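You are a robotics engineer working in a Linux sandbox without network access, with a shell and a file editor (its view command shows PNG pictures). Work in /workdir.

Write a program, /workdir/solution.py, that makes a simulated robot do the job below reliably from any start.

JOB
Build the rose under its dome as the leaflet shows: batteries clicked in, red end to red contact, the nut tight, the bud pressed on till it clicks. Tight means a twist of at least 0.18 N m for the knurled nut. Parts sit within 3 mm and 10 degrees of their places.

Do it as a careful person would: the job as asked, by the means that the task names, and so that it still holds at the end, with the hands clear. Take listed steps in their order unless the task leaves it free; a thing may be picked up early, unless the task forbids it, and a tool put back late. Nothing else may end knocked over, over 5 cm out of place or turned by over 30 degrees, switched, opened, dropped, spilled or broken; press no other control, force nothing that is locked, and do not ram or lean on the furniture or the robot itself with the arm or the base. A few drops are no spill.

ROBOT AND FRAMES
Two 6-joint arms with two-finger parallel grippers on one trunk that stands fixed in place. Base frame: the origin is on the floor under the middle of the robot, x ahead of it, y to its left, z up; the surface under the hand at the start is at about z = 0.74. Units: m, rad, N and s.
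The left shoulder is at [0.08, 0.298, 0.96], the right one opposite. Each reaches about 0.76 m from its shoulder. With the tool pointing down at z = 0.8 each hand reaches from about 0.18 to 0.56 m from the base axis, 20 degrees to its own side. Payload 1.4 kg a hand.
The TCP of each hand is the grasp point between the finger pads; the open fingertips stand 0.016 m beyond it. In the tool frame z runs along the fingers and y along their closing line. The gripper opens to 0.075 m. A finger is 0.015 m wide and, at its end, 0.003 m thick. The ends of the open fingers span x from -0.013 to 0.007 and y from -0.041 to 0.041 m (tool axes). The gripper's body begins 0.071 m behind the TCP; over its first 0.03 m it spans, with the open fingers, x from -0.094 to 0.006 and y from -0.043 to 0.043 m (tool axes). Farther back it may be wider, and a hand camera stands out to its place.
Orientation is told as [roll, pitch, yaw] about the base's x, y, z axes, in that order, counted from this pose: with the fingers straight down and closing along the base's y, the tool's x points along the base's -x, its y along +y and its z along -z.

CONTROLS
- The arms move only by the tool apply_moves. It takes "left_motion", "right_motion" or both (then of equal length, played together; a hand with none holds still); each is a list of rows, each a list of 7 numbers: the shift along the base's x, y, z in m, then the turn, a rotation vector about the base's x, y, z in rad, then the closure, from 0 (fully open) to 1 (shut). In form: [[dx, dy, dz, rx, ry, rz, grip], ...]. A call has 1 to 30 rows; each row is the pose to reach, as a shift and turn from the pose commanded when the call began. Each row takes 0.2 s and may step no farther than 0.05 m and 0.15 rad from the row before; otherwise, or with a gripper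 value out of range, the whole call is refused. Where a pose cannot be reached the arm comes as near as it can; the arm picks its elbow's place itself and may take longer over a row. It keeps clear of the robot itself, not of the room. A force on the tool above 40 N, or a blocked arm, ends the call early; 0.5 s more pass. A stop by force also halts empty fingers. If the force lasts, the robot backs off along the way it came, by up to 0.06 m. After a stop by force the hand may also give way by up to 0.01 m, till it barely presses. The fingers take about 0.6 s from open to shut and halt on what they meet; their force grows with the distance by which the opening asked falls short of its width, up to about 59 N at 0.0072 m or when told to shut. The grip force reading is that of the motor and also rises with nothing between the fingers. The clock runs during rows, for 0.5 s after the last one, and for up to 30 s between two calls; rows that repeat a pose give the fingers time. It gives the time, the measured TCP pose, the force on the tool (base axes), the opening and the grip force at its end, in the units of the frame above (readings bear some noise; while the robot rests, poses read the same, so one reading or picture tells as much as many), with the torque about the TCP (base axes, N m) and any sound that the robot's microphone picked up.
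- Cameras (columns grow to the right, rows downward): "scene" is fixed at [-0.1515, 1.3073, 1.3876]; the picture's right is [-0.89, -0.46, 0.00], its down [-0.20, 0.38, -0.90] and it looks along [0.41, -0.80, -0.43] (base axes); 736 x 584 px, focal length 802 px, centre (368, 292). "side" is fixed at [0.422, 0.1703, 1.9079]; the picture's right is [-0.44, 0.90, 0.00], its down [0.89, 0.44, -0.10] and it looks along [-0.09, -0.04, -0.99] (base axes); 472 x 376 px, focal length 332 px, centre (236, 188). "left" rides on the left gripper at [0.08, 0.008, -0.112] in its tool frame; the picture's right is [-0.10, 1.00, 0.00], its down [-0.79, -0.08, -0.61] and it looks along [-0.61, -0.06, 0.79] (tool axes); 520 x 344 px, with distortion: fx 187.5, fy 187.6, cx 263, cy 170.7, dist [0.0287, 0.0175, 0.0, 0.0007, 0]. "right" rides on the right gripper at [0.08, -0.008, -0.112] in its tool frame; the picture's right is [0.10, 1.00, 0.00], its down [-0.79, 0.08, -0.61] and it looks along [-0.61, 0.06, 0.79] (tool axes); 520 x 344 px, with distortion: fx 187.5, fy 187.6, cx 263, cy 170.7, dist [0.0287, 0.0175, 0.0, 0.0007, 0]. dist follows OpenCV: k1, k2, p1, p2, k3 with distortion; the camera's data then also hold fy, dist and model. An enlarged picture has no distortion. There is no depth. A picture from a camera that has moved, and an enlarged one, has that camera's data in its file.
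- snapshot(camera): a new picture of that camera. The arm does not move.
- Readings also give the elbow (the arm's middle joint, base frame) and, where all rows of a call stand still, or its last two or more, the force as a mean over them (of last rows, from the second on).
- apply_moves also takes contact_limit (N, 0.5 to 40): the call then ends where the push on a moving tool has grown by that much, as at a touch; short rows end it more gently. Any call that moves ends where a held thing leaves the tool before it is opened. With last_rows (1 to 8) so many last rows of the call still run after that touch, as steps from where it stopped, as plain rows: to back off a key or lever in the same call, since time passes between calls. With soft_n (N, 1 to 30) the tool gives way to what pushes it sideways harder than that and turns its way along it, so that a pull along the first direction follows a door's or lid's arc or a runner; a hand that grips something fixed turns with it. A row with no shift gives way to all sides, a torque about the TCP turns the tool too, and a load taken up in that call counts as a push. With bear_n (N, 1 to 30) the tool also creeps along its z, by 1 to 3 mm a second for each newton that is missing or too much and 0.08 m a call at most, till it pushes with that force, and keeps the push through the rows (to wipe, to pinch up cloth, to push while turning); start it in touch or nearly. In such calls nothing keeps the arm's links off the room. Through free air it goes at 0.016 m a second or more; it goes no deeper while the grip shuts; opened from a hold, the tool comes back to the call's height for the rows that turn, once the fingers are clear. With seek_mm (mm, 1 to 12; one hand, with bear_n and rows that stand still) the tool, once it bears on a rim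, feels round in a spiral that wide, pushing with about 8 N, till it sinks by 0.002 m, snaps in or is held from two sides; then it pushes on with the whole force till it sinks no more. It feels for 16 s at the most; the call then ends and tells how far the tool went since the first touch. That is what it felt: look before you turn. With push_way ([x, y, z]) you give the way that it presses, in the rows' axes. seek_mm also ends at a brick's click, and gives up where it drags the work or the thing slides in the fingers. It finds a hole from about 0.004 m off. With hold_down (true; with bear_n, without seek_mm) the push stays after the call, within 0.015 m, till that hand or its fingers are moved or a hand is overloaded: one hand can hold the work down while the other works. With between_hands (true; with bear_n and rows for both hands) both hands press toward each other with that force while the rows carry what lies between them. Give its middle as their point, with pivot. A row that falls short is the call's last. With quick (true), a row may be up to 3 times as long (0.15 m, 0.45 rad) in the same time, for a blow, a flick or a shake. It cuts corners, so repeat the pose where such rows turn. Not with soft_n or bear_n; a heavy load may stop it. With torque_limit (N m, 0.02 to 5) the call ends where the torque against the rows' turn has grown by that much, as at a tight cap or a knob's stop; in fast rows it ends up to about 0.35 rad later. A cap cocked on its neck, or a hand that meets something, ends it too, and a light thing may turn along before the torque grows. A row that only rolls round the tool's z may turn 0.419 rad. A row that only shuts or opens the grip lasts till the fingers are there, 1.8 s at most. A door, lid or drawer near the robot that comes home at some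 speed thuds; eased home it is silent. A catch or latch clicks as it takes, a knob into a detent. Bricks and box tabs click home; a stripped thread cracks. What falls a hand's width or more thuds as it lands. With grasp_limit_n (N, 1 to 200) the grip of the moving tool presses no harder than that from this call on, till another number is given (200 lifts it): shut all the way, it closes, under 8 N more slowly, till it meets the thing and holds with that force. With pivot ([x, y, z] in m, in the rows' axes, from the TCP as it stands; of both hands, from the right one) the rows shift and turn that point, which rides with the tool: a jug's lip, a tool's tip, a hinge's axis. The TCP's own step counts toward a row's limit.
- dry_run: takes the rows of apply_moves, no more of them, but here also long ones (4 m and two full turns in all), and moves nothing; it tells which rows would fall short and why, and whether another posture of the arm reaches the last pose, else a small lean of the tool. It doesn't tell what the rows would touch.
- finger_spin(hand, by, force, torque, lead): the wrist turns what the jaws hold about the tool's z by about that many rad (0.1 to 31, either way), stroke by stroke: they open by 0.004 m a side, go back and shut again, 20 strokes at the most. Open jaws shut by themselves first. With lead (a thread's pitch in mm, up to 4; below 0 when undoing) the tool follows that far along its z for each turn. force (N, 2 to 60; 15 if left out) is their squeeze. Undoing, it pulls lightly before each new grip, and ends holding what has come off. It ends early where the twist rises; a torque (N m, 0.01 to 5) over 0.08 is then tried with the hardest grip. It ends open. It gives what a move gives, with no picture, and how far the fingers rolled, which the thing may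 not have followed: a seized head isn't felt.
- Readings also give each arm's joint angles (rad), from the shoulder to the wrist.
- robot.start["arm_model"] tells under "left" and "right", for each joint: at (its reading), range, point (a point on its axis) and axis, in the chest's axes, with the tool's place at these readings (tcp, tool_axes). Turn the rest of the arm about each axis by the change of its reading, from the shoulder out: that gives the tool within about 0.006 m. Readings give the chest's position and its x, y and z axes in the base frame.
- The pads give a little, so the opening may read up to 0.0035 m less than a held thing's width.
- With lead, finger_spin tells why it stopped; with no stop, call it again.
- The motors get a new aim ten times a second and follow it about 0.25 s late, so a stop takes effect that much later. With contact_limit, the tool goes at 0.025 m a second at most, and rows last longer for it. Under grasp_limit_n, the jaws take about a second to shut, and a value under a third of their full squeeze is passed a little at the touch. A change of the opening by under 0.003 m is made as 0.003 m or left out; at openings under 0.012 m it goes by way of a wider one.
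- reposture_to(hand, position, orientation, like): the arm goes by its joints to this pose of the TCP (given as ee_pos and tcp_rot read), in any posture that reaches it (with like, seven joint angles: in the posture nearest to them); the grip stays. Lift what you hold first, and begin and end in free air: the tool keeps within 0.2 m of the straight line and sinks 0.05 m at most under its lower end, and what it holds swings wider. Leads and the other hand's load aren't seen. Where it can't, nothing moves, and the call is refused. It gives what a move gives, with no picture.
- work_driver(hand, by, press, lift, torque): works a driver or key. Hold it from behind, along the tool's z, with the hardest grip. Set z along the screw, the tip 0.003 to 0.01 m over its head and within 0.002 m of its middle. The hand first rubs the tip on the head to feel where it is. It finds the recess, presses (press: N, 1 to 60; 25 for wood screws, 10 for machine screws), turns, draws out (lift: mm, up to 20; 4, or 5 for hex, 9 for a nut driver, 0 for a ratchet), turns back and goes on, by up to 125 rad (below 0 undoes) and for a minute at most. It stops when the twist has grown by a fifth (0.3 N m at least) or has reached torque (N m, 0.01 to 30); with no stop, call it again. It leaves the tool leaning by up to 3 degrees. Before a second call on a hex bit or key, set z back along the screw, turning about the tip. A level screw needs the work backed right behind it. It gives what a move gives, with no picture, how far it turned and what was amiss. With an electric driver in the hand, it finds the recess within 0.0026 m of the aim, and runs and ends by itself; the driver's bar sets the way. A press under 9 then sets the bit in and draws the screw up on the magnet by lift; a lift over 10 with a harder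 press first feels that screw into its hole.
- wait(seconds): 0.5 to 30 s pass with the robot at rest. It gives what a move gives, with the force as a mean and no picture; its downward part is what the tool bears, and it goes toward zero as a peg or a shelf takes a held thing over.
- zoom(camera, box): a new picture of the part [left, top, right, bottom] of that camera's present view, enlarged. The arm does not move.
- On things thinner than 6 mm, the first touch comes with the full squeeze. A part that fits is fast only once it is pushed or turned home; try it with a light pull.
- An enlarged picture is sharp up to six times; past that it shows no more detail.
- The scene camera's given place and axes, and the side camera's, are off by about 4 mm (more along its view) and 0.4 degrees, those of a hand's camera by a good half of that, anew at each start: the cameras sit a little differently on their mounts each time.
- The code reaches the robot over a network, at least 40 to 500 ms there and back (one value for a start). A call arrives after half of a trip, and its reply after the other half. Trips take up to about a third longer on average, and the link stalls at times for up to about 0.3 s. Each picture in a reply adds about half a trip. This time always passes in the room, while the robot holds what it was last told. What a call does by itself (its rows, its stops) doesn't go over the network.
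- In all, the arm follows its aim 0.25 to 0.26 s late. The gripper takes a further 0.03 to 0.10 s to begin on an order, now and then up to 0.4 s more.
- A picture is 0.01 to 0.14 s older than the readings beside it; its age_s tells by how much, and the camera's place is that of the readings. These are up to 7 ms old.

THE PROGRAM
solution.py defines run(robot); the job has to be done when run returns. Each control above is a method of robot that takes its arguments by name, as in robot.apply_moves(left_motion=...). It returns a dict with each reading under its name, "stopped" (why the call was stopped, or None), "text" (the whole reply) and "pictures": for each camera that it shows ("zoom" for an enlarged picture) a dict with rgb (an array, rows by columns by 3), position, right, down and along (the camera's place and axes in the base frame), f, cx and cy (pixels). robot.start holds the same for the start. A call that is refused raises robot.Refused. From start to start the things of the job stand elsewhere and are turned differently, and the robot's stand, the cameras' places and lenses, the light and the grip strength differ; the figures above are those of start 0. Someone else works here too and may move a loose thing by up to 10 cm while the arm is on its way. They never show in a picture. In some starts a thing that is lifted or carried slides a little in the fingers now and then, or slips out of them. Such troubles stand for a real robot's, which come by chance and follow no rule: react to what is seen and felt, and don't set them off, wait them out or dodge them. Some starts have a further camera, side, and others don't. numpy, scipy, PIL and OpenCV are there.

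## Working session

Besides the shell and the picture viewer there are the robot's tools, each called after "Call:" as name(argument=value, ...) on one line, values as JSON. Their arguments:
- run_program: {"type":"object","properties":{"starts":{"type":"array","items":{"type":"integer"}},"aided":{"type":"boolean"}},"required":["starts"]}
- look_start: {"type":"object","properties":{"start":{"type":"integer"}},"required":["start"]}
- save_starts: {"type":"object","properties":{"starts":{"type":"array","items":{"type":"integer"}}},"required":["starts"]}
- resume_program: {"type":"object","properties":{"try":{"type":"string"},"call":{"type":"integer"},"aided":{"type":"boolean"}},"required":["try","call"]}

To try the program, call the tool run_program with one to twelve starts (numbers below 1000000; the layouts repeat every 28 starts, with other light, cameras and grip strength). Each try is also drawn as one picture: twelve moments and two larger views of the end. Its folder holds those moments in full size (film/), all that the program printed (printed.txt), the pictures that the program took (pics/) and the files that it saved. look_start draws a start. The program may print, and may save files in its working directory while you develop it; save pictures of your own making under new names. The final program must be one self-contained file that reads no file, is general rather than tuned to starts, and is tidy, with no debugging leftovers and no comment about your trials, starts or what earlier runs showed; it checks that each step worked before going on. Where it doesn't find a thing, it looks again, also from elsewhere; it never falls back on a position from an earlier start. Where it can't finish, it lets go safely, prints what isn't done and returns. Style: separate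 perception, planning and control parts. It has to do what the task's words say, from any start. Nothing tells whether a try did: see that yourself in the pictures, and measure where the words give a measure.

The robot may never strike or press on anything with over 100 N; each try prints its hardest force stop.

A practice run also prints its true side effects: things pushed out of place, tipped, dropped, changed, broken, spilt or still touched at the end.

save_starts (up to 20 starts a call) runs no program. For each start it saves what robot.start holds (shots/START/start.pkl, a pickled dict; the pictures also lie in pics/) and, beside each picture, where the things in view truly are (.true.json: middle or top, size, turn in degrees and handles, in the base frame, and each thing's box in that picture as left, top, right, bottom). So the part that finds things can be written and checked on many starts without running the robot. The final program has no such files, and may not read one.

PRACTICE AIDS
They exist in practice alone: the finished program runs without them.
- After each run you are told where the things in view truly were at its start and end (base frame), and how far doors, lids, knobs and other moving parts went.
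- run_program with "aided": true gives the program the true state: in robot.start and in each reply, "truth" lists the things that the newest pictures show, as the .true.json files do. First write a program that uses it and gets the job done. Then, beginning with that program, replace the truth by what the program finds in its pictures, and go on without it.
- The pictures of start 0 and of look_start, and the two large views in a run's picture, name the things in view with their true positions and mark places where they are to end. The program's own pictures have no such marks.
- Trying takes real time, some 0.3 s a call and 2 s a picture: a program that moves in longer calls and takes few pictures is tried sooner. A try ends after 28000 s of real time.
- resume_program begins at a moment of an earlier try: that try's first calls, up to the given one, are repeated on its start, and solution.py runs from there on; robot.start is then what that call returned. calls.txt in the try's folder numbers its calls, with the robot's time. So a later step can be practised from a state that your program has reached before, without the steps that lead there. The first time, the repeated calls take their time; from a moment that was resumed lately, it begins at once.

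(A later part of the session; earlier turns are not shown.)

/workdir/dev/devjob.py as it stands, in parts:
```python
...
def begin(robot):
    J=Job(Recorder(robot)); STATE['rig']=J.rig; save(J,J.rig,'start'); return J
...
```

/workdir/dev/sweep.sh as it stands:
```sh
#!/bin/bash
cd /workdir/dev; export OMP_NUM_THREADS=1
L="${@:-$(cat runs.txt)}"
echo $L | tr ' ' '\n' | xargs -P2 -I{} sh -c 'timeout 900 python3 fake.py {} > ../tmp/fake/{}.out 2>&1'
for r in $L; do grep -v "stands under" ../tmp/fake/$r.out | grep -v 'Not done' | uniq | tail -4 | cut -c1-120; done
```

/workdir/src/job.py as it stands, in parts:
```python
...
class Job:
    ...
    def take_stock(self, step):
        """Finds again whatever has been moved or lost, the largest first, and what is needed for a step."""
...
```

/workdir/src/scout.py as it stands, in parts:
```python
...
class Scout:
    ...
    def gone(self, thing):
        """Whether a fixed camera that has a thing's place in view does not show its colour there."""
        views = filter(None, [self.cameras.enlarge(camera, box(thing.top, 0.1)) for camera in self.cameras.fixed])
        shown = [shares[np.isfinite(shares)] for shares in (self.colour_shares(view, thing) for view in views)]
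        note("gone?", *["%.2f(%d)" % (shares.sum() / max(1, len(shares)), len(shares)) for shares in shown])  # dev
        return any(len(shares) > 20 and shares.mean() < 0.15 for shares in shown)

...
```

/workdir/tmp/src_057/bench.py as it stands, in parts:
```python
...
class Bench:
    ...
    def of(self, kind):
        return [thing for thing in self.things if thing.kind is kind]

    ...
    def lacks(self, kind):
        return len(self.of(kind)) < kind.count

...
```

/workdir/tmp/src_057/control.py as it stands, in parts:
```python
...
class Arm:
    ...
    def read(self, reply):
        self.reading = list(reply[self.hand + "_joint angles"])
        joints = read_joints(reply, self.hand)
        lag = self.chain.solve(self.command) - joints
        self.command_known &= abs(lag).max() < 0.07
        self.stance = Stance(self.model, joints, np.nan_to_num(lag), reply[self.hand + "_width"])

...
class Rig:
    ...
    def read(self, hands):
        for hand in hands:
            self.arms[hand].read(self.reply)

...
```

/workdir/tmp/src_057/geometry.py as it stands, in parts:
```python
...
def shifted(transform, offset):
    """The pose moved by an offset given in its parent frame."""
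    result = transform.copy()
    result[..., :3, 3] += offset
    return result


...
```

Call:
run_program(starts=[560,707], aided=true)

```text
start 560: the program ran to its end; ended at 131 s after 109 calls; force stops 0; side effects: none; picture: runs/059_start560/film.png
truly, at the start (base frame, m): dome base middle [0.435, 0.11, 0.767], turned -95.0 degrees; battery cover middle [0.331, -0.187, 0.747], turned 110.0 degrees; rose stem middle [0.445, 0.286, 0.799], turned -89.0 degrees; rose leaf middle [0.224, 0.495, 0.745], turned -115.0 degrees; rose leaf middle [0.272, 0.208, 0.745], turned 107.0 degrees; rose leaf middle [0.27, 0.378, 0.755], turned -164.0 degrees; rose calyx middle [0.313, 0.496, 0.761], turned -114.0 degrees; outer petal middle [0.62, 0.534, 0.744], turned 78.0 degrees; outer petal middle [0.391, 0.445, 0.744], turned -83.0 degrees; outer petal middle [0.612, 0.494, 0.744], turned -141.0 degrees; outer petal middle [0.291, 0.068, 0.744], turned 89.0 degrees; large petal ring middle [0.289, 0.586, 0.76], turned 100.0 degrees; small petal ring middle [0.564, 0.14, 0.757], turned -157.0 degrees; clear dome middle [0.51, -0.219, 0.831], turned -50.0 degrees; battery middle [0.546, 0.022, 0.747], turned -74.0 degrees; battery middle [0.505, -0.085, 0.747], turned 146.0 degrees
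truly, at the end (base frame, m): dome base middle [0.435, 0.11, 0.767], turned -95.0 degrees; battery cover middle [0.331, -0.187, 0.747], turned 110.0 degrees; rose stem middle [0.445, 0.286, 0.799], turned -89.0 degrees; rose leaf middle [0.224, 0.495, 0.745], turned -115.0 degrees; rose leaf middle [0.272, 0.208, 0.745], turned 107.0 degrees; rose leaf middle [0.27, 0.378, 0.755], turned -164.0 degrees; rose calyx middle [0.313, 0.496, 0.761], turned -114.0 degrees; outer petal middle [0.62, 0.534, 0.744], turned 78.0 degrees; outer petal middle [0.391, 0.445, 0.744], turned -83.0 degrees; outer petal middle [0.612, 0.494, 0.744], turned -141.0 degrees; outer petal middle [0.291, 0.068, 0.744], turned 89.0 degrees; large petal ring middle [0.289, 0.586, 0.76], turned 100.0 degrees; small petal ring middle [0.564, 0.14, 0.757], turned -157.0 degrees; clear dome middle [0.51, -0.219, 0.831], turned -50.0 degrees; battery middle [0.546, 0.022, 0.747], turned -74.0 degrees; battery middle [0.505, -0.085, 0.747], turned 146.0 degrees
[ 0.5104 -0.2246  0.8317] strays []
[ 0.5104 -0.2246  0.8317] False 88.6 []
[106] gone? 0.42(56) 0.62(52)
[109] gone? 0.42(56) 0.62(52)

start 707: the program ran to its end; ended at 113 s after 109 calls; force stops 0; side effects: none; picture: runs/059_start707/film.png
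truly, at the start (base frame, m): dome base middle [0.526, 0.089, 0.767], turned 67.0 degrees; battery cover middle [0.388, -0.226, 0.747], turned 40.0 degrees; rose stem middle [0.488, 0.235, 0.799], turned -90.0 degrees; rose leaf middle [0.379, 0.537, 0.745], turned -156.0 degrees; rose leaf middle [0.295, 0.033, 0.745], turned -65.0 degrees; rose leaf middle [0.424, 0.285, 0.75], turned 111.0 degrees; rose calyx middle [0.314, 0.534, 0.75], turned 82.0 degrees; outer petal middle [0.752, 0.432, 0.744], turned 118.0 degrees; outer petal middle [0.57, 0.38, 0.77], turned 0.0 degrees; outer petal middle [0.667, 0.333, 0.744], turned 153.0 degrees; outer petal middle [0.625, 0.301, 0.744], turned -102.0 degrees; large petal ring middle [0.441, 0.445, 0.76], turned 18.0 degrees; small petal ring middle [0.376, 0.166, 0.757], turned 146.0 degrees; clear dome middle [0.629, -0.238, 0.831], turned -10.0 degrees; battery middle [0.384, 0.078, 0.747], turned 64.0 degrees; battery middle [0.556, -0.12, 0.747], turned -89.0 degrees
truly, at the end (base frame, m): dome base middle [0.526, 0.089, 0.767], turned 67.0 degrees; battery cover middle [0.388, -0.226, 0.747], turned 40.0 degrees; rose stem middle [0.488, 0.235, 0.799], turned -90.0 degrees; rose leaf middle [0.379, 0.537, 0.745], turned -156.0 degrees; rose leaf middle [0.295, 0.033, 0.745], turned -65.0 degrees; rose leaf middle [0.424, 0.285, 0.75], turned 111.0 degrees; rose calyx middle [0.314, 0.534, 0.75], turned 82.0 degrees; outer petal middle [0.752, 0.432, 0.744], turned 118.0 degrees; outer petal middle [0.57, 0.38, 0.77], turned 0.0 degrees; outer petal middle [0.667, 0.333, 0.744], turned 153.0 degrees; outer petal middle [0.625, 0.301, 0.744], turned -102.0 degrees; large petal ring middle [0.441, 0.445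, 0.76], turned 18.0 degrees; small petal ring middle [0.376, 0.166, 0.757], turned 146.0 degrees; clear dome middle [0.629, -0.238, 0.831], turned -10.0 degrees; battery middle [0.384, 0.078, 0.747], turned 64.0 degrees; battery middle [0.556, -0.12, 0.747], turned -89.0 degrees
[ 0.6311 -0.2356  0.8321] strays []
[ 0.6311 -0.2356  0.8321] False 73.5 []
[106] gone? 0.48(56) 0.51(54)
[109] gone? 0.46(56) 0.51(54)
```

```bash
cd /workdir; python3 - <<'E'
import cv2,glob,numpy as np
fs=sorted(glob.glob('runs/055_start560/pics/*scene.png'))[:5]+sorted(glob.glob('runs/059_start560/pics/*scene.png'))[:3]
ims=[cv2.putText(cv2.resize(cv2.imread(f)[190:320,390:520],None,fx=3,fy=3),f[5:8]+' '+f.split('/')[-1][:3],(5,20),0,.6,(255,255,255),2) for f in fs]
ims+= [ims[0]*0]*(8-len(ims))
cv2.imwrite('tmp/a.jpg',np.vstack([np.hstack(ims[:4]),np.hstack(ims[4:])]))
E
```

```text
(no output)
```

View /workdir/tmp/a.jpg

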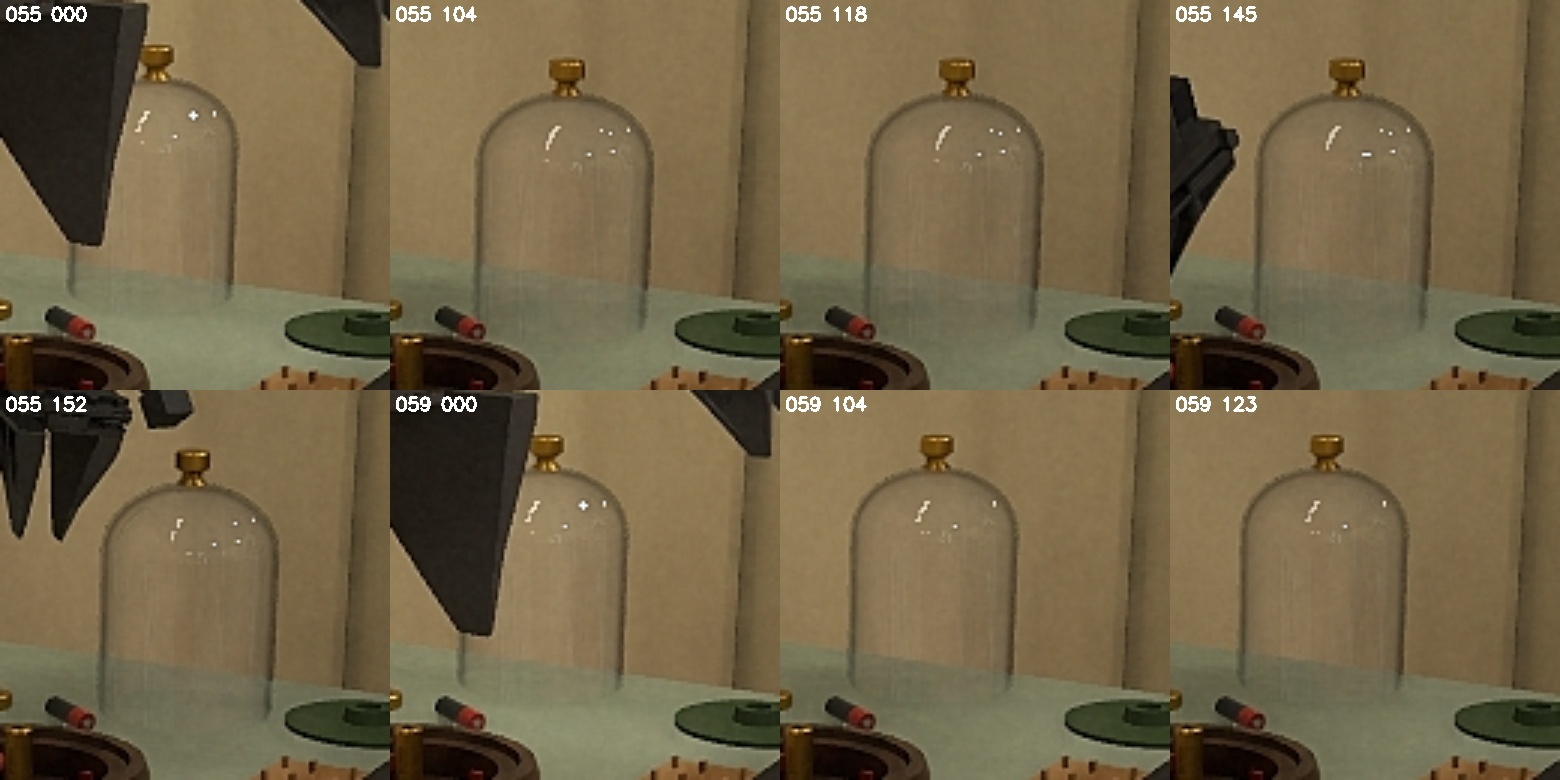

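```bash
cd /workdir; cat > solution.py <<'E'
import sys; sys.path.insert(0,'/workdir/dev')
from devjob import *
def run(robot):
    J=begin(robot); d=J.bench.of(DOME)[0]; print(d.middle, 'strays',[t.kind.name for t in J.strays]); J.scout.gone(d)
    if not J.strays:
        d.pose=shifted(d.pose,np.array([.045,-.063,0])); J.strays=list(filter(J.scout.gone,J.bench.of(DOME))); print('offset',d.middle,len(J.strays))
    J.take_stock(STEPS[0]); d=J.bench.of(DOME)[0]; print(d.middle, J.scout.gone(d), J.rig.time, [k.name for k in {s.kind for s in STEPS} if J.bench.lacks(k)]); print(open('notes.txt').read()[-900:])
E
```

```text
(no output)
```

Call:
run_program(starts=[560])

```text
start 560: the program ran to its end; ended at 169 s after 127 calls; force stops 0; side effects: none; picture: runs/060_start560/film.png
truly, at the start (base frame, m): dome base middle [0.435, 0.11, 0.767], turned -95.0 degrees; battery cover middle [0.331, -0.187, 0.747], turned 110.0 degrees; rose stem middle [0.445, 0.286, 0.799], turned -89.0 degrees; rose leaf middle [0.224, 0.495, 0.745], turned -115.0 degrees; rose leaf middle [0.272, 0.208, 0.745], turned 107.0 degrees; rose leaf middle [0.27, 0.378, 0.755], turned -164.0 degrees; rose calyx middle [0.313, 0.496, 0.761], turned -114.0 degrees; outer petal middle [0.62, 0.534, 0.744], turned 78.0 degrees; outer petal middle [0.391, 0.445, 0.744], turned -83.0 degrees; outer petal middle [0.612, 0.494, 0.744], turned -141.0 degrees; outer petal middle [0.291, 0.068, 0.744], turned 89.0 degrees; large petal ring middle [0.289, 0.586, 0.76], turned 100.0 degrees; small petal ring middle [0.564, 0.14, 0.757], turned -157.0 degrees; clear dome middle [0.51, -0.219, 0.831], turned -50.0 degrees; battery middle [0.546, 0.022, 0.747],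 turned -74.0 degrees; battery middle [0.505, -0.085, 0.747], turned 146.0 degrees
truly, at the end (base frame, m): dome base middle [0.435, 0.11, 0.767], turned -95.0 degrees; battery cover middle [0.331, -0.187, 0.747], turned 110.0 degrees; rose stem middle [0.445, 0.286, 0.799], turned -89.0 degrees; rose leaf middle [0.224, 0.495, 0.745], turned -115.0 degrees; rose leaf middle [0.272, 0.208, 0.745], turned 107.0 degrees; rose leaf middle [0.27, 0.378, 0.755], turned -164.0 degrees; rose calyx middle [0.313, 0.496, 0.761], turned -114.0 degrees; outer petal middle [0.62, 0.534, 0.744], turned 78.0 degrees; outer petal middle [0.391, 0.445, 0.744], turned -83.0 degrees; outer petal middle [0.612, 0.494, 0.744], turned -141.0 degrees; outer petal middle [0.291, 0.068, 0.744], turned 89.0 degrees; large petal ring middle [0.289, 0.586, 0.76], turned 100.0 degrees; small petal ring middle [0.564, 0.14, 0.757], turned -157.0 degrees; clear dome middle [0.51, -0.219, 0.831], turned -50.0 degrees; battery middle [0.546, 0.022, 0.747], turned -74.0 degrees; battery middle [0.505, -0.085, 0.747], turned 146.0 degrees
[ 0.509  -0.2246  0.8315] strays []
offset [ 0.554  -0.2876  0.8315] 1
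[ 0.5095 -0.2245  0.832 ] False 165.7 []
[106] gone? 0.50(55) 0.65(52)
[108] gone? 0.22(55) 0.11(52)
[125] refit dome 0.19
[125] refit battery 0.72
[125] refit nut 0.8
[125] found dome 1.00 [ 509.5 -224.5 832. ] 1.0
[127] gone? 0.45(55) 0.63(52)
```

```bash
cd /workdir; sed -i 's/len(shares) > 20 and shares.mean() < 0.15/len(shares) > 20 and shares.mean() < 0.25/' src/scout.py; timeout 400 dev/smoke.sh 2>&1 | tail -8; python3 dev/build.py; cp solution.py tmp/solution_061.py; rm -rf tmp/src_061; cp -r src tmp/src_061; diff tmp/solution_055.py solution.py
```

```text
    if s.i>=len(s.log): raise End('end of record')
                        ^^^^^^^^^^^^^^^^^^^^^^^^^^
harness.End: end of record
011_start1 39s robot 602s
twice: {}
unused: []
undefined: set()
lines 4213 longest 132
twice: {}
unused: []
undefined: set()
lines 4213 longest 132
2384a2385
> THIN_PINCH, OUTLYING = 0.02, 0.65
2697a2699,2702
>     def stretch(self, part):
>         """How far the part lies from the nearer arm's foot."""
>         return min(np.linalg.norm((apply(part, self.kind.mesh.middle) - model.chain.foot)[:2]) for model in self.models.values())
> 
2704,2705c2709
<             stretch = min(np.linalg.norm((middle + shift - model.chain.foot)[:2]) for model in self.models.values())
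<             return 1.5 * obstacles.room(points + np.r_[shift, 0], 0.03).min() - max(stretch, 0.6)
---
>             return 1.5 * obstacles.room(points + np.r_[shift, 0], 0.03).min() - max(self.stretch(shifted(part, shift)), 0.6)
2742,2744c2746,2755
<         """A good makeshift pinch or else a good drag, or None; a part may shoot out of a poor one."""
<         moves = ((way(part), most) for way, most in ((self.snatch, POOR_SNATCH), (self.drag, POOR_DRAG)))
<         return next((move for move, most in moves if move and move.cost < most), None)
---
>         """A good makeshift pinch or a good drag, or None.
> 
>         A part may shoot out of a poor pinch or a thin one, so one that lies far off is drawn nearer first.
>         """
>         snatch = self.snatch(part)
>         snatch = snatch if snatch and snatch.cost < POOR_SNATCH else None
>         if snatch and (snatch.grasp.width > THIN_PINCH or self.stretch(part) < OUTLYING):
>             return snatch
>         drag = self.drag(part)
>         return drag if drag and drag.cost < POOR_DRAG else snatch
3801a3813,3818
>     def gone(self, thing):
>         """Whether a fixed camera that has a thing's place in view does not show its colour there."""
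>         views = filter(None, [self.cameras.enlarge(camera, box(thing.top, 0.1)) for camera in self.cameras.fixed])
>         shown = [shares[np.isfinite(shares)] for shares in (self.colour_shares(view, thing) for view in views)]
>         return any(len(shares) > 20 and shares.mean() < 0.25 for shares in shown)
> 
3913c3930,3931
<         self.fitted, self.done, self.strays = {}, set(), []
---
>         self.fitted, self.done = {}, set()
>         self.strays = list(filter(self.scout.gone, self.bench.of(DOME)))
```

```bash
cd /workdir; cat dev/smoke.sh; sed -n 1,60p dev/fake.py | cut -c1-220
```

```text
#!/bin/bash
# replays a recorded survey with fresh code, then dry-runs the whole job
cd /workdir/dev; export OMP_NUM_THREADS=1
rm -f ../tmp/lay/J011_start0.pkl; timeout 500 ./sweep.sh 011_start0 011_start1; python3 build.py ../tmp/built.py
"""dev: a kinematic stand-in for the robot, to find slips of the pen"""
from devjob import *
import devjob
class Fake:
    class Refused(Exception): pass
    def __init__(s,H):
        s.H=H; s.n=0; s.t=0.; s.cmd={h:a.command.copy() for h,a in H.arms.items()}; s.w={h:a.width for h,a in H.arms.items()}; s.pics=0; s.start=None
    def reply(s,**k):
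        s.n+=1; r={'t':s.t,'text':'','stopped':None,**k}
        for h in HANDS:
            T=s.cmd[h]; q=CHAINS[h].solve(T); assert np.isfinite(q).all(),'unreachable'
            r.update({h+'_ee_pos':T[:3,3].tolist(),h+'_tcp_rot':Rotation.from_matrix(T[:3,:3]@TOOL_DOWN).as_euler('xyz').tolist(),h+'_joint angles':np.insert(q,2,0).tolist(),h+'_width':s.w[h],h+'_grip_force':0,h+'_force'
        return r
    def apply_moves(s,**kw):
        for h in HANDS:
            rows=kw.get(h+'_motion')
            if rows:
                R=np.array(rows); assert len(R)<=30 and np.isfinite(R).all(); P=np.array([nudged(s.cmd[h],r[:6]) for r in np.vstack([np.zeros(7),R])])
                k=3 if kw.get('quick') else 1
                assert np.linalg.norm(np.diff(P[:,:3,3],axis=0),axis=1).max()<=.05*k,'step'
                if turn_angles(P[1:],P[:-1]).max()>.15*k: print('turn',turn_angles(P[1:],P[:-1]).max())
                s.cmd[h]=P[-1]; s.w[h]=(1-R[-1,6])*.075 if R[-1,6]<1 else (s.w[h] if s.H.load(h) else getattr(s,'want',0)); n=len(R)
        s.t+=.2*n+.7; return s.reply()
    def reposture_to(s,**kw): return s.reply()
    def picture(s,camera):
        s.pics+=1; s.t+=.4; return {**s.P[camera],'rgb':np.full_like(s.P[camera]['rgb'],120)}
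    def snapshot(s,camera): return s.reply(pictures={camera:s.picture(camera)})
    def zoom(s,camera,box): return s.reply(pictures={'zoom':s.picture(camera)})
def fake(run,fresh=False):
    os.makedirs(f'/workdir/tmp/fake/{run}/looks',exist_ok=True); os.chdir(f'/workdir/tmp/fake/{run}'); f=f'/workdir/tmp/lay/J{run}.pkl'
    if fresh or not os.path.exists(f):
        R=Replay(run); J=Job(R); J.rig.robot=None; pickle.dump((J,R.start['pictures']),open(f,'wb'))
    J,P=pickle.load(open(f,'rb')); F=Fake(J.hands); F.P=P; J.rig.robot=F; STATE['rig']=J.rig; open('notes.txt','w')
    Look.agreement=lambda s,*t:.9; Look.misplaced=lambda s,t:False; devjob.show=lambda *a:None; devjob.save=lambda *a:None
    import control
    if control.SAG.any(): control.FRICTION*=1e-3; control.FRICTION_BY_LOAD*=0; control.SAG*=0; control.SAG_BY_LOAD*=0; control.JOINT_STIFFNESS*=100
    import fitter; fitter.snap=lambda rig,*a:setattr(rig,'clicked',True); Screwing.run=lambda s:note('stroke',s.best_stroke()[2]/DEG+1) or True; Scout.moved_things=lambda s:[]
    def take2(s,hand,thing,grasp): s.rig.robot.want=grasp.width; s.rig.shut(hand); return True
    Hands.take=take2
    def examine(s,views,doubts,reaches=None,guesses=None):
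        class F: sightings=[]
        return Look(F,{t:Link(t.local) for t in doubts},{st:Link(st.tool) for st in s.rig.stances().values()})
    Sight.examine=examine; Sight.pictures=lambda *a:[]
    return J
if __name__=='__main__':
    for run in sys.argv[1:]:
        t=time.time(); J=fake(run); job.TRIES=2; J.run(); print(run,'%.0fs'%(time.time()-t),'robot %.0fs'%J.rig.robot.t); J.rig.robot=None; pickle.dump(J,open('stuck.pkl','wb'))
```

Call:
run_program(starts=[573,575,579,581,584,595])

```text
start 573: the program ran to its end; ended at 1220 s after 820 calls; force stops 0; side effects: none; picture: runs/061_start573/film.png
truly, at the start (base frame, m): dome base middle [0.476, -0.084, 0.767], turned -90.0 degrees; battery cover middle [0.347, -0.423, 0.747], turned 16.0 degrees; rose stem middle [0.488, 0.035, 0.799], turned -90.0 degrees; rose leaf middle [0.338, 0.344, 0.745], turned 71.0 degrees; rose leaf middle [0.341, -0.118, 0.745], turned -32.0 degrees; rose leaf middle [0.269, 0.025, 0.745], turned -96.0 degrees; rose calyx middle [0.28, 0.179, 0.75], turned 37.0 degrees; outer petal middle [0.619, 0.083, 0.744], turned -1.0 degrees; outer petal middle [0.763, 0.192, 0.744], turned 131.0 degrees; outer petal middle [0.598, 0.225, 0.744], turned 71.0 degrees; outer petal middle [0.52, 0.314, 0.744], turned 88.0 degrees; large petal ring middle [0.633, 0.166, 0.76], turned -116.0 degrees; small petal ring middle [0.444, 0.147, 0.757], turned 16.0 degrees; clear dome middle [0.558, -0.465, 0.831], turned 141.0 degrees; battery middle [0.591, -0.312, 0.747], turned -85.0 degrees; battery middle [0.477, -0.217, 0.747], turned -2.0 degrees
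truly, at the end (base frame, m): dome base middle [0.476, -0.085, 0.767], turned -90.0 degrees; battery cover middle [0.475, -0.085, 0.777], turned -42.0 degrees; rose stem middle [0.476, -0.085, 0.826], turned -90.0 degrees; rose leaf middle [0.476, -0.107, 0.833], turned -90.0 degrees; rose leaf middle [0.476, -0.064, 0.819], turned 90.0 degrees; rose leaf middle [0.455, -0.085, 0.805], turned -180.0 degrees; rose calyx middle [0.476, -0.085, 0.845], turned -2.0 degrees; outer petal middle [0.475, -0.113, 0.869], turned -92.0 degrees; outer petal middle [0.448, -0.085, 0.869], turned 178.0 degrees; outer petal middle [0.479, -0.057, 0.869], turned 88.0 degrees; outer petal middle [0.504, -0.086, 0.869], turned -2.0 degrees; large petal ring middle [0.477, -0.085, 0.875], turned -163.0 degrees; small petal ring middle [0.477, -0.085, 0.882], turned -32.0 degrees; clear dome middle [0.475, -0.084, 0.861], turned 137.0 degrees; battery middle [0.447, -0.085, 0.761], turned -90.0 degrees; battery middle [0.505, -0.085, 0.761], turned -89.0 degrees
back petal: the petal is not where it was
front petal: the fingers missed the petal
The rose stands under its dome.

start 575: the program ran to its end; ended at 2246 s after 1274 calls; force stops 0; side effects: none; picture: runs/061_start575/film.png
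truly, at the start (base frame, m): dome base middle [0.463, -0.162, 0.767], turned -91.0 degrees; battery cover middle [0.321, -0.466, 0.747], turned 54.0 degrees; rose stem middle [0.48, -0.022, 0.799], turned -104.0 degrees; rose leaf middle [0.403, 0.127, 0.757], turned -109.0 degrees; rose leaf middle [0.273, -0.015, 0.745], turned 101.0 degrees; rose leaf middle [0.405, 0.049, 0.757], turned 98.0 degrees; rose calyx middle [0.281, 0.059, 0.75], turned 3.0 degrees; outer petal middle [0.643, 0.194, 0.744], turned -47.0 degrees; outer petal middle [0.438, 0.298, 0.744], turned 157.0 degrees; outer petal middle [0.379, -0.221, 0.744], turned 161.0 degrees; outer petal middle [0.575, -0.136, 0.744], turned -7.0 degrees; large petal ring middle [0.525, 0.276, 0.76], turned 135.0 degrees; small petal ring middle [0.614, -0.214, 0.757], turned 34.0 degrees; clear dome middle [0.504, -0.423, 0.831], turned 93.0 degrees; battery middle [0.292, -0.134, 0.747], turned 112.0 degrees; battery middle [0.395, -0.27, 0.755], turned 163.0 degrees
truly, at the end (base frame, m): dome base middle [0.464, -0.162, 0.767], turned -92.0 degrees; battery cover middle [0.464, -0.163, 0.777], turned 162.0 degrees; rose stem middle [0.464, -0.162, 0.826], turned -92.0 degrees; rose leaf middle [0.442, -0.161, 0.805], turned 177.0 degrees; rose leaf middle [0.463, -0.184, 0.833], turned -92.0 degrees; rose leaf middle [0.465, -0.14, 0.819], turned 88.0 degrees; rose calyx middle [0.464, -0.162, 0.845], turned 178.0 degrees; outer petal middle [0.465, -0.134, 0.869], turned 88.0 degrees; outer petal middle [0.492, -0.163, 0.869], turned -2.0 degrees; outer petal middle [0.463, -0.19, 0.869], turned -92.0 degrees; outer petal middle [0.436, -0.161, 0.869], turned 178.0 degrees; large petal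 ring middle [0.464, -0.162, 0.875], turned 63.0 degrees; small petal ring middle [0.464, -0.163, 0.882], turned -39.0 degrees; clear dome middle [0.499, -0.421, 0.831], turned 91.0 degrees; battery middle [0.493, -0.163, 0.761], turned -91.0 degrees; battery middle [0.434, -0.161, 0.761], turned -92.0 degrees
cover: stopped in row 6 (right hand): the held thing left the tool; the commanded pose is now the measured one
cover: the cover is not where it was
cover: stopped in row 24 (right hand): the held thing left the tool; the commanded pose is now the measured one
cover: the cover is not where it was
cover: the cover is not where it was
cover: the cover is not where it was
dome: stopped in row 5 (right hand): the held thing left the tool; the commanded pose is now the measured one
dome: the dome is not where it was
dome: the dome is not where it was
dome: the dome is not where it was
dome: the dome is not where it was
dome: the dome is not where it was
dome: the dome is not where it was
dome: the dome is not where it was
dome: the dome is not where it was
dome: the dome is not where it was
dome: the dome is not where it was
dome: the dome is not where it was
dome: the dome is not where it was
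dome: the dome is not where it was
dome: the dome is not where it was
dome: the dome is not where it was
dome: the dome is not where it was
dome: the dome is not where it was
dome: the dome is not where it was
dome: the dome is not where it was
Not done: dome

start 579: the program ran to its end; ended at 1490 s after 843 calls; force stops 0; side effects: none; picture: runs/061_start579/film.png
truly, at the start (base frame, m): dome base middle [0.461, -0.204, 0.767], turned -93.0 degrees; battery cover middle [0.374, -0.516, 0.747], turned 12.0 degrees; rose stem middle [0.485, -0.081, 0.799], turned -85.0 degrees; rose leaf middle [0.285, -0.147, 0.745], turned -168.0 degrees; rose leaf middle [0.433, 0.073, 0.749], turned 93.0 degrees; rose leaf middle [0.621, -0.053, 0.745], turned -95.0 degrees; rose calyx middle [0.644, 0.198, 0.75], turned -21.0 degrees; outer petal middle [0.71, 0.027, 0.744], turned 172.0 degrees; outer petal middle [0.704, 0.144, 0.744], turned -98.0 degrees; outer petal middle [0.567, 0.186, 0.744], turned 120.0 degrees; outer petal middle [0.516, -0.28, 0.744], turned -100.0 degrees; large petal ring middle [0.49, 0.112, 0.776], turned 101.0 degrees; small petal ring middle [0.509, 0.222, 0.757], turned 167.0 degrees; clear dome middle [0.571, -0.512, 0.831], turned 16.0 degrees; battery middle [0.617, -0.192, 0.747], turned 55.0 degrees; battery middle [0.458, -0.394, 0.747], turned -35.0 degrees
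truly, at the end (base frame, m): dome base middle [0.462, -0.204, 0.767], turned -93.0 degrees; battery cover middle [0.462, -0.204, 0.777], turned 122.0 degrees; rose stem middle [0.462, -0.204, 0.826], turned -93.0 degrees; rose leaf middle [0.44, -0.203, 0.805], turned 177.0 degrees; rose leaf middle [0.463, -0.182, 0.819], turned 87.0 degrees; rose leaf middle [0.461, -0.225, 0.833], turned -93.0 degrees; rose calyx middle [0.462, -0.203, 0.845], turned -93.0 degrees; outer petal middle [0.587, 0.262, 0.748], turned 96.0 degrees; outer petal middle [0.683, 0.15, 0.744], turned -108.0 degrees; outer petal middle [0.491, -0.203, 0.869], turned -3.0 degrees; outer petal middle [0.465, -0.175, 0.868], turned 87.0 degrees; large petal ring middle [0.49, 0.112, 0.776], turned 101.0 degrees; small petal ring middle [0.508, 0.222, 0.757], turned 168.0 degrees; clear dome middle [0.571, -0.512, 0.831], turned 16.0 degrees; battery middle [0.432, -0.203, 0.761], turned -93.0 degrees; battery middle [0.49, -0.205, 0.761], turned -93.0 degrees
cover: stopped in row 10 (right hand): the held thing left the tool; the commanded pose is now the measured one
cover: the cover is not where it was
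left leaf: something is in the way of the right hand
left leaf: something is in the way of the left hand
back petal: the fingers missed the petal
right petal: stopped in row 15 (left hand): the held thing left the tool; the commanded pose is now the measured one
right petal: the petal is not where it was
right petal: the petal is not seen in the fingers
right petal: the petal is not seen in the fingers
right petal: the petal is not seen in the fingers
right petal: the petal is not seen in the fingers
right petal: the petal is not seen in the fingers
right petal: the petal is not seen in the fingers
right petal: the petal is not seen in the fingers
right petal: the petal is not seen in the fingers
right petal: the petal is not seen in the fingers
right petal: the petal is not seen in the fingers
right petal: the petal is not seen in the fingers
right petal: the petal is not seen in the fingers
right petal: the petal is not seen in the fingers
right petal: the petal is not seen in the fingers
right petal: the petal is not seen in the fingers
right petal: the petal is not seen in the fingers
right petal: the petal is not seen in the fingers
right petal: the petal is not seen in the fingers
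Not done: right petal, front petal, large ring, small ring, bud, dome

start 581: the program ran to its end; ended at 1093 s after 768 calls; force stops 0; side effects: none; picture: runs/061_start581/film.png
truly, at the start (base frame, m): dome base middle [0.369, -0.202, 0.767], turned 108.0 degrees; battery cover middle [0.321, -0.499, 0.747], turned -93.0 degrees; rose stem middle [0.488, -0.065, 0.799], turned -90.0 degrees; rose leaf middle [0.294, 0.039, 0.75], turned -15.0 degrees; rose leaf middle [0.418, 0.095, 0.75], turned 128.0 degrees; rose leaf middle [0.386, -0.004, 0.757], turned -172.0 degrees; rose calyx middle [0.671, 0.125, 0.75], turned -47.0 degrees; outer petal middle [0.496, 0.199, 0.744], turned 142.0 degrees; outer petal middle [0.608, 0.002, 0.744], turned 46.0 degrees; outer petal middle [0.583, -0.242, 0.744], turned 17.0 degrees; outer petal middle [0.525, -0.256, 0.744], turned 41.0 degrees; large petal ring middle [0.357, 0.245, 0.76], turned 44.0 degrees; small petal ring middle [0.595, -0.132, 0.757], turned -7.0 degrees; clear dome middle [0.574, -0.499, 0.831], turned 25.0 degrees; battery middle [0.502, -0.198, 0.747], turned -104.0 degrees; battery middle [0.431, -0.526, 0.747], turned -171.0 degrees
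truly, at the end (base frame, m): dome base middle [0.369, -0.202, 0.767], turned 108.0 degrees; battery cover middle [0.369, -0.202, 0.777], turned -165.0 degrees; rose stem middle [0.369, -0.202, 0.826], turned -72.0 degrees; rose leaf middle [0.389, -0.195, 0.805], turned 19.0 degrees; rose leaf middle [0.362, -0.181, 0.833], turned 109.0 degrees; rose leaf middle [0.376, -0.222, 0.819], turned -71.0 degrees; rose calyx middle [0.369, -0.202, 0.845], turned -71.0 degrees; outer petal middle [0.358, -0.176, 0.869], turned 109.0 degrees; outer petal middle [0.342, -0.211, 0.869], turned -161.0 degrees; outer petal middle [0.379, -0.228, 0.869], turned -71.0 degrees; outer petal middle [0.395, -0.192, 0.869], turned 19.0 degrees; large petal ring middle [0.368, -0.202, 0.875], turned -8.0 degrees; small petal ring middle [0.368, -0.202, 0.882], turned -18.0 degrees; clear dome middle [0.369, -0.202, 0.861], turned 46.0 degrees; battery middle [0.341, -0.211, 0.761], turned 108.0 degrees; battery middle [0.397, -0.193, 0.761], turned 107.0 degrees
right leaf: something is in the way of the left hand
The rose stands under its dome.

start 584: the program ran to its end; ended at 1191 s after 811 calls; force stops 0; side effects: none; picture: runs/061_start584/film.png
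truly, at the start (base frame, m): dome base middle [0.469, -0.15, 0.767], turned -81.0 degrees; battery cover middle [0.337, -0.394, 0.747], turned -106.0 degrees; rose stem middle [0.488, -0.015, 0.799], turned -90.0 degrees; rose leaf middle [0.403, 0.188, 0.757], turned -124.0 degrees; rose leaf middle [0.292, -0.002, 0.745], turned 35.0 degrees; rose leaf middle [0.327, -0.18, 0.745], turned 27.0 degrees; rose calyx middle [0.409, 0.084, 0.761], turned -179.0 degrees; outer petal middle [0.533, 0.28, 0.744], turned -107.0 degrees; outer petal middle [0.352, 0.322, 0.744], turned -158.0 degrees; outer petal middle [0.657, 0.204, 0.744], turned -51.0 degrees; outer petal middle [0.603, -0.021, 0.744], turned 82.0 degrees; large petal ring middle [0.356, 0.278, 0.76], turned -8.0 degrees; small petal ring middle [0.464, 0.289, 0.757], turned 38.0 degrees; clear dome middle [0.584, -0.499, 0.831], turned 18.0 degrees; battery middle [0.616, -0.387, 0.747], turned 11.0 degrees; battery middle [0.556, -0.331, 0.747], turned -63.0 degrees
truly, at the end (base frame, m): dome base middle [0.469, -0.15, 0.767], turned -81.0 degrees; battery cover middle [0.469, -0.15, 0.777], turned 164.0 degrees; rose stem middle [0.469, -0.149, 0.826], turned -81.0 degrees; rose leaf middle [0.448, -0.153, 0.805], turned -171.0 degrees; rose leaf middle [0.466, -0.128, 0.819], turned 99.0 degrees; rose leaf middle [0.473, -0.17, 0.833], turned -81.0 degrees; rose calyx middle [0.47, -0.149, 0.845], turned 100.0 degrees; outer petal middle [0.466, -0.121, 0.869], turned 100.0 degrees; outer petal middle [0.497, -0.143, 0.869], turned 10.0 degrees; outer petal middle [0.473, -0.177, 0.869], turned -80.0 degrees; outer petal middle [0.442, -0.154, 0.869], turned -170.0 degrees; large petal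 ring middle [0.469, -0.148, 0.875], turned -17.0 degrees; small petal ring middle [0.469, -0.148, 0.882], turned -26.0 degrees; clear dome middle [0.469, -0.149, 0.861], turned 3.0 degrees; battery middle [0.441, -0.154, 0.761], turned -82.0 degrees; battery middle [0.498, -0.145, 0.761], turned -81.0 degrees
bud: the fingers missed the bud
The rose stands under its dome.

start 595: the program ran to its end; ended at 1255 s after 888 calls; force stops 0; side effects: none; picture: runs/061_start595/film.png
truly, at the start (base frame, m): dome base middle [0.526, 0.089, 0.767], turned 67.0 degrees; battery cover middle [0.388, -0.226, 0.747], turned 40.0 degrees; rose stem middle [0.488, 0.235, 0.799], turned -90.0 degrees; rose leaf middle [0.379, 0.537, 0.745], turned -156.0 degrees; rose leaf middle [0.295, 0.033, 0.745], turned -65.0 degrees; rose leaf middle [0.424, 0.285, 0.75], turned 111.0 degrees; rose calyx middle [0.314, 0.534, 0.75], turned 82.0 degrees; outer petal middle [0.752, 0.432, 0.744], turned 118.0 degrees; outer petal middle [0.57, 0.38, 0.77], turned 0.0 degrees; outer petal middle [0.667, 0.333, 0.744], turned 153.0 degrees; outer petal middle [0.625, 0.301, 0.744], turned -102.0 degrees; large petal ring middle [0.441, 0.445, 0.76], turned 18.0 degrees; small petal ring middle [0.376, 0.166, 0.757], turned 146.0 degrees; clear dome middle [0.629, -0.238, 0.831], turned -10.0 degrees; battery middle [0.384, 0.078, 0.747], turned 64.0 degrees; battery middle [0.556, -0.12, 0.747], turned -89.0 degrees
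truly, at the end (base frame, m): dome base middle [0.524, 0.089, 0.767], turned 66.0 degrees; battery cover middle [0.524, 0.088, 0.777], turned 135.0 degrees; rose stem middle [0.524, 0.089, 0.826], turned -114.0 degrees; rose leaf middle [0.516, 0.069, 0.819], turned -114.0 degrees; rose leaf middle [0.544, 0.08, 0.805], turned -24.0 degrees; rose leaf middle [0.534, 0.108, 0.833], turned 65.0 degrees; rose calyx middle [0.524, 0.088, 0.845], turned -114.0 degrees; outer petal middle [0.498, 0.099, 0.869], turned 156.0 degrees; outer petal middle [0.535, 0.114, 0.869], turned 66.0 degrees; outer petal middle [0.513, 0.063, 0.869], turned -114.0 degrees; outer petal middle [0.55, 0.077, 0.869], turned -24.0 degrees; large petal ring middle [0.524, 0.089, 0.875], turned 25.0 degrees; small petal ring middle [0.524, 0.089, 0.882], turned 166.0 degrees; clear dome middle [0.524, 0.088, 0.861], turned -31.0 degrees; battery middle [0.551, 0.077, 0.761], turned 65.0 degrees; battery middle [0.498, 0.101, 0.761], turned 66.0 degrees
right petal: the petal is not where it was
The rose stands under its dome.
```

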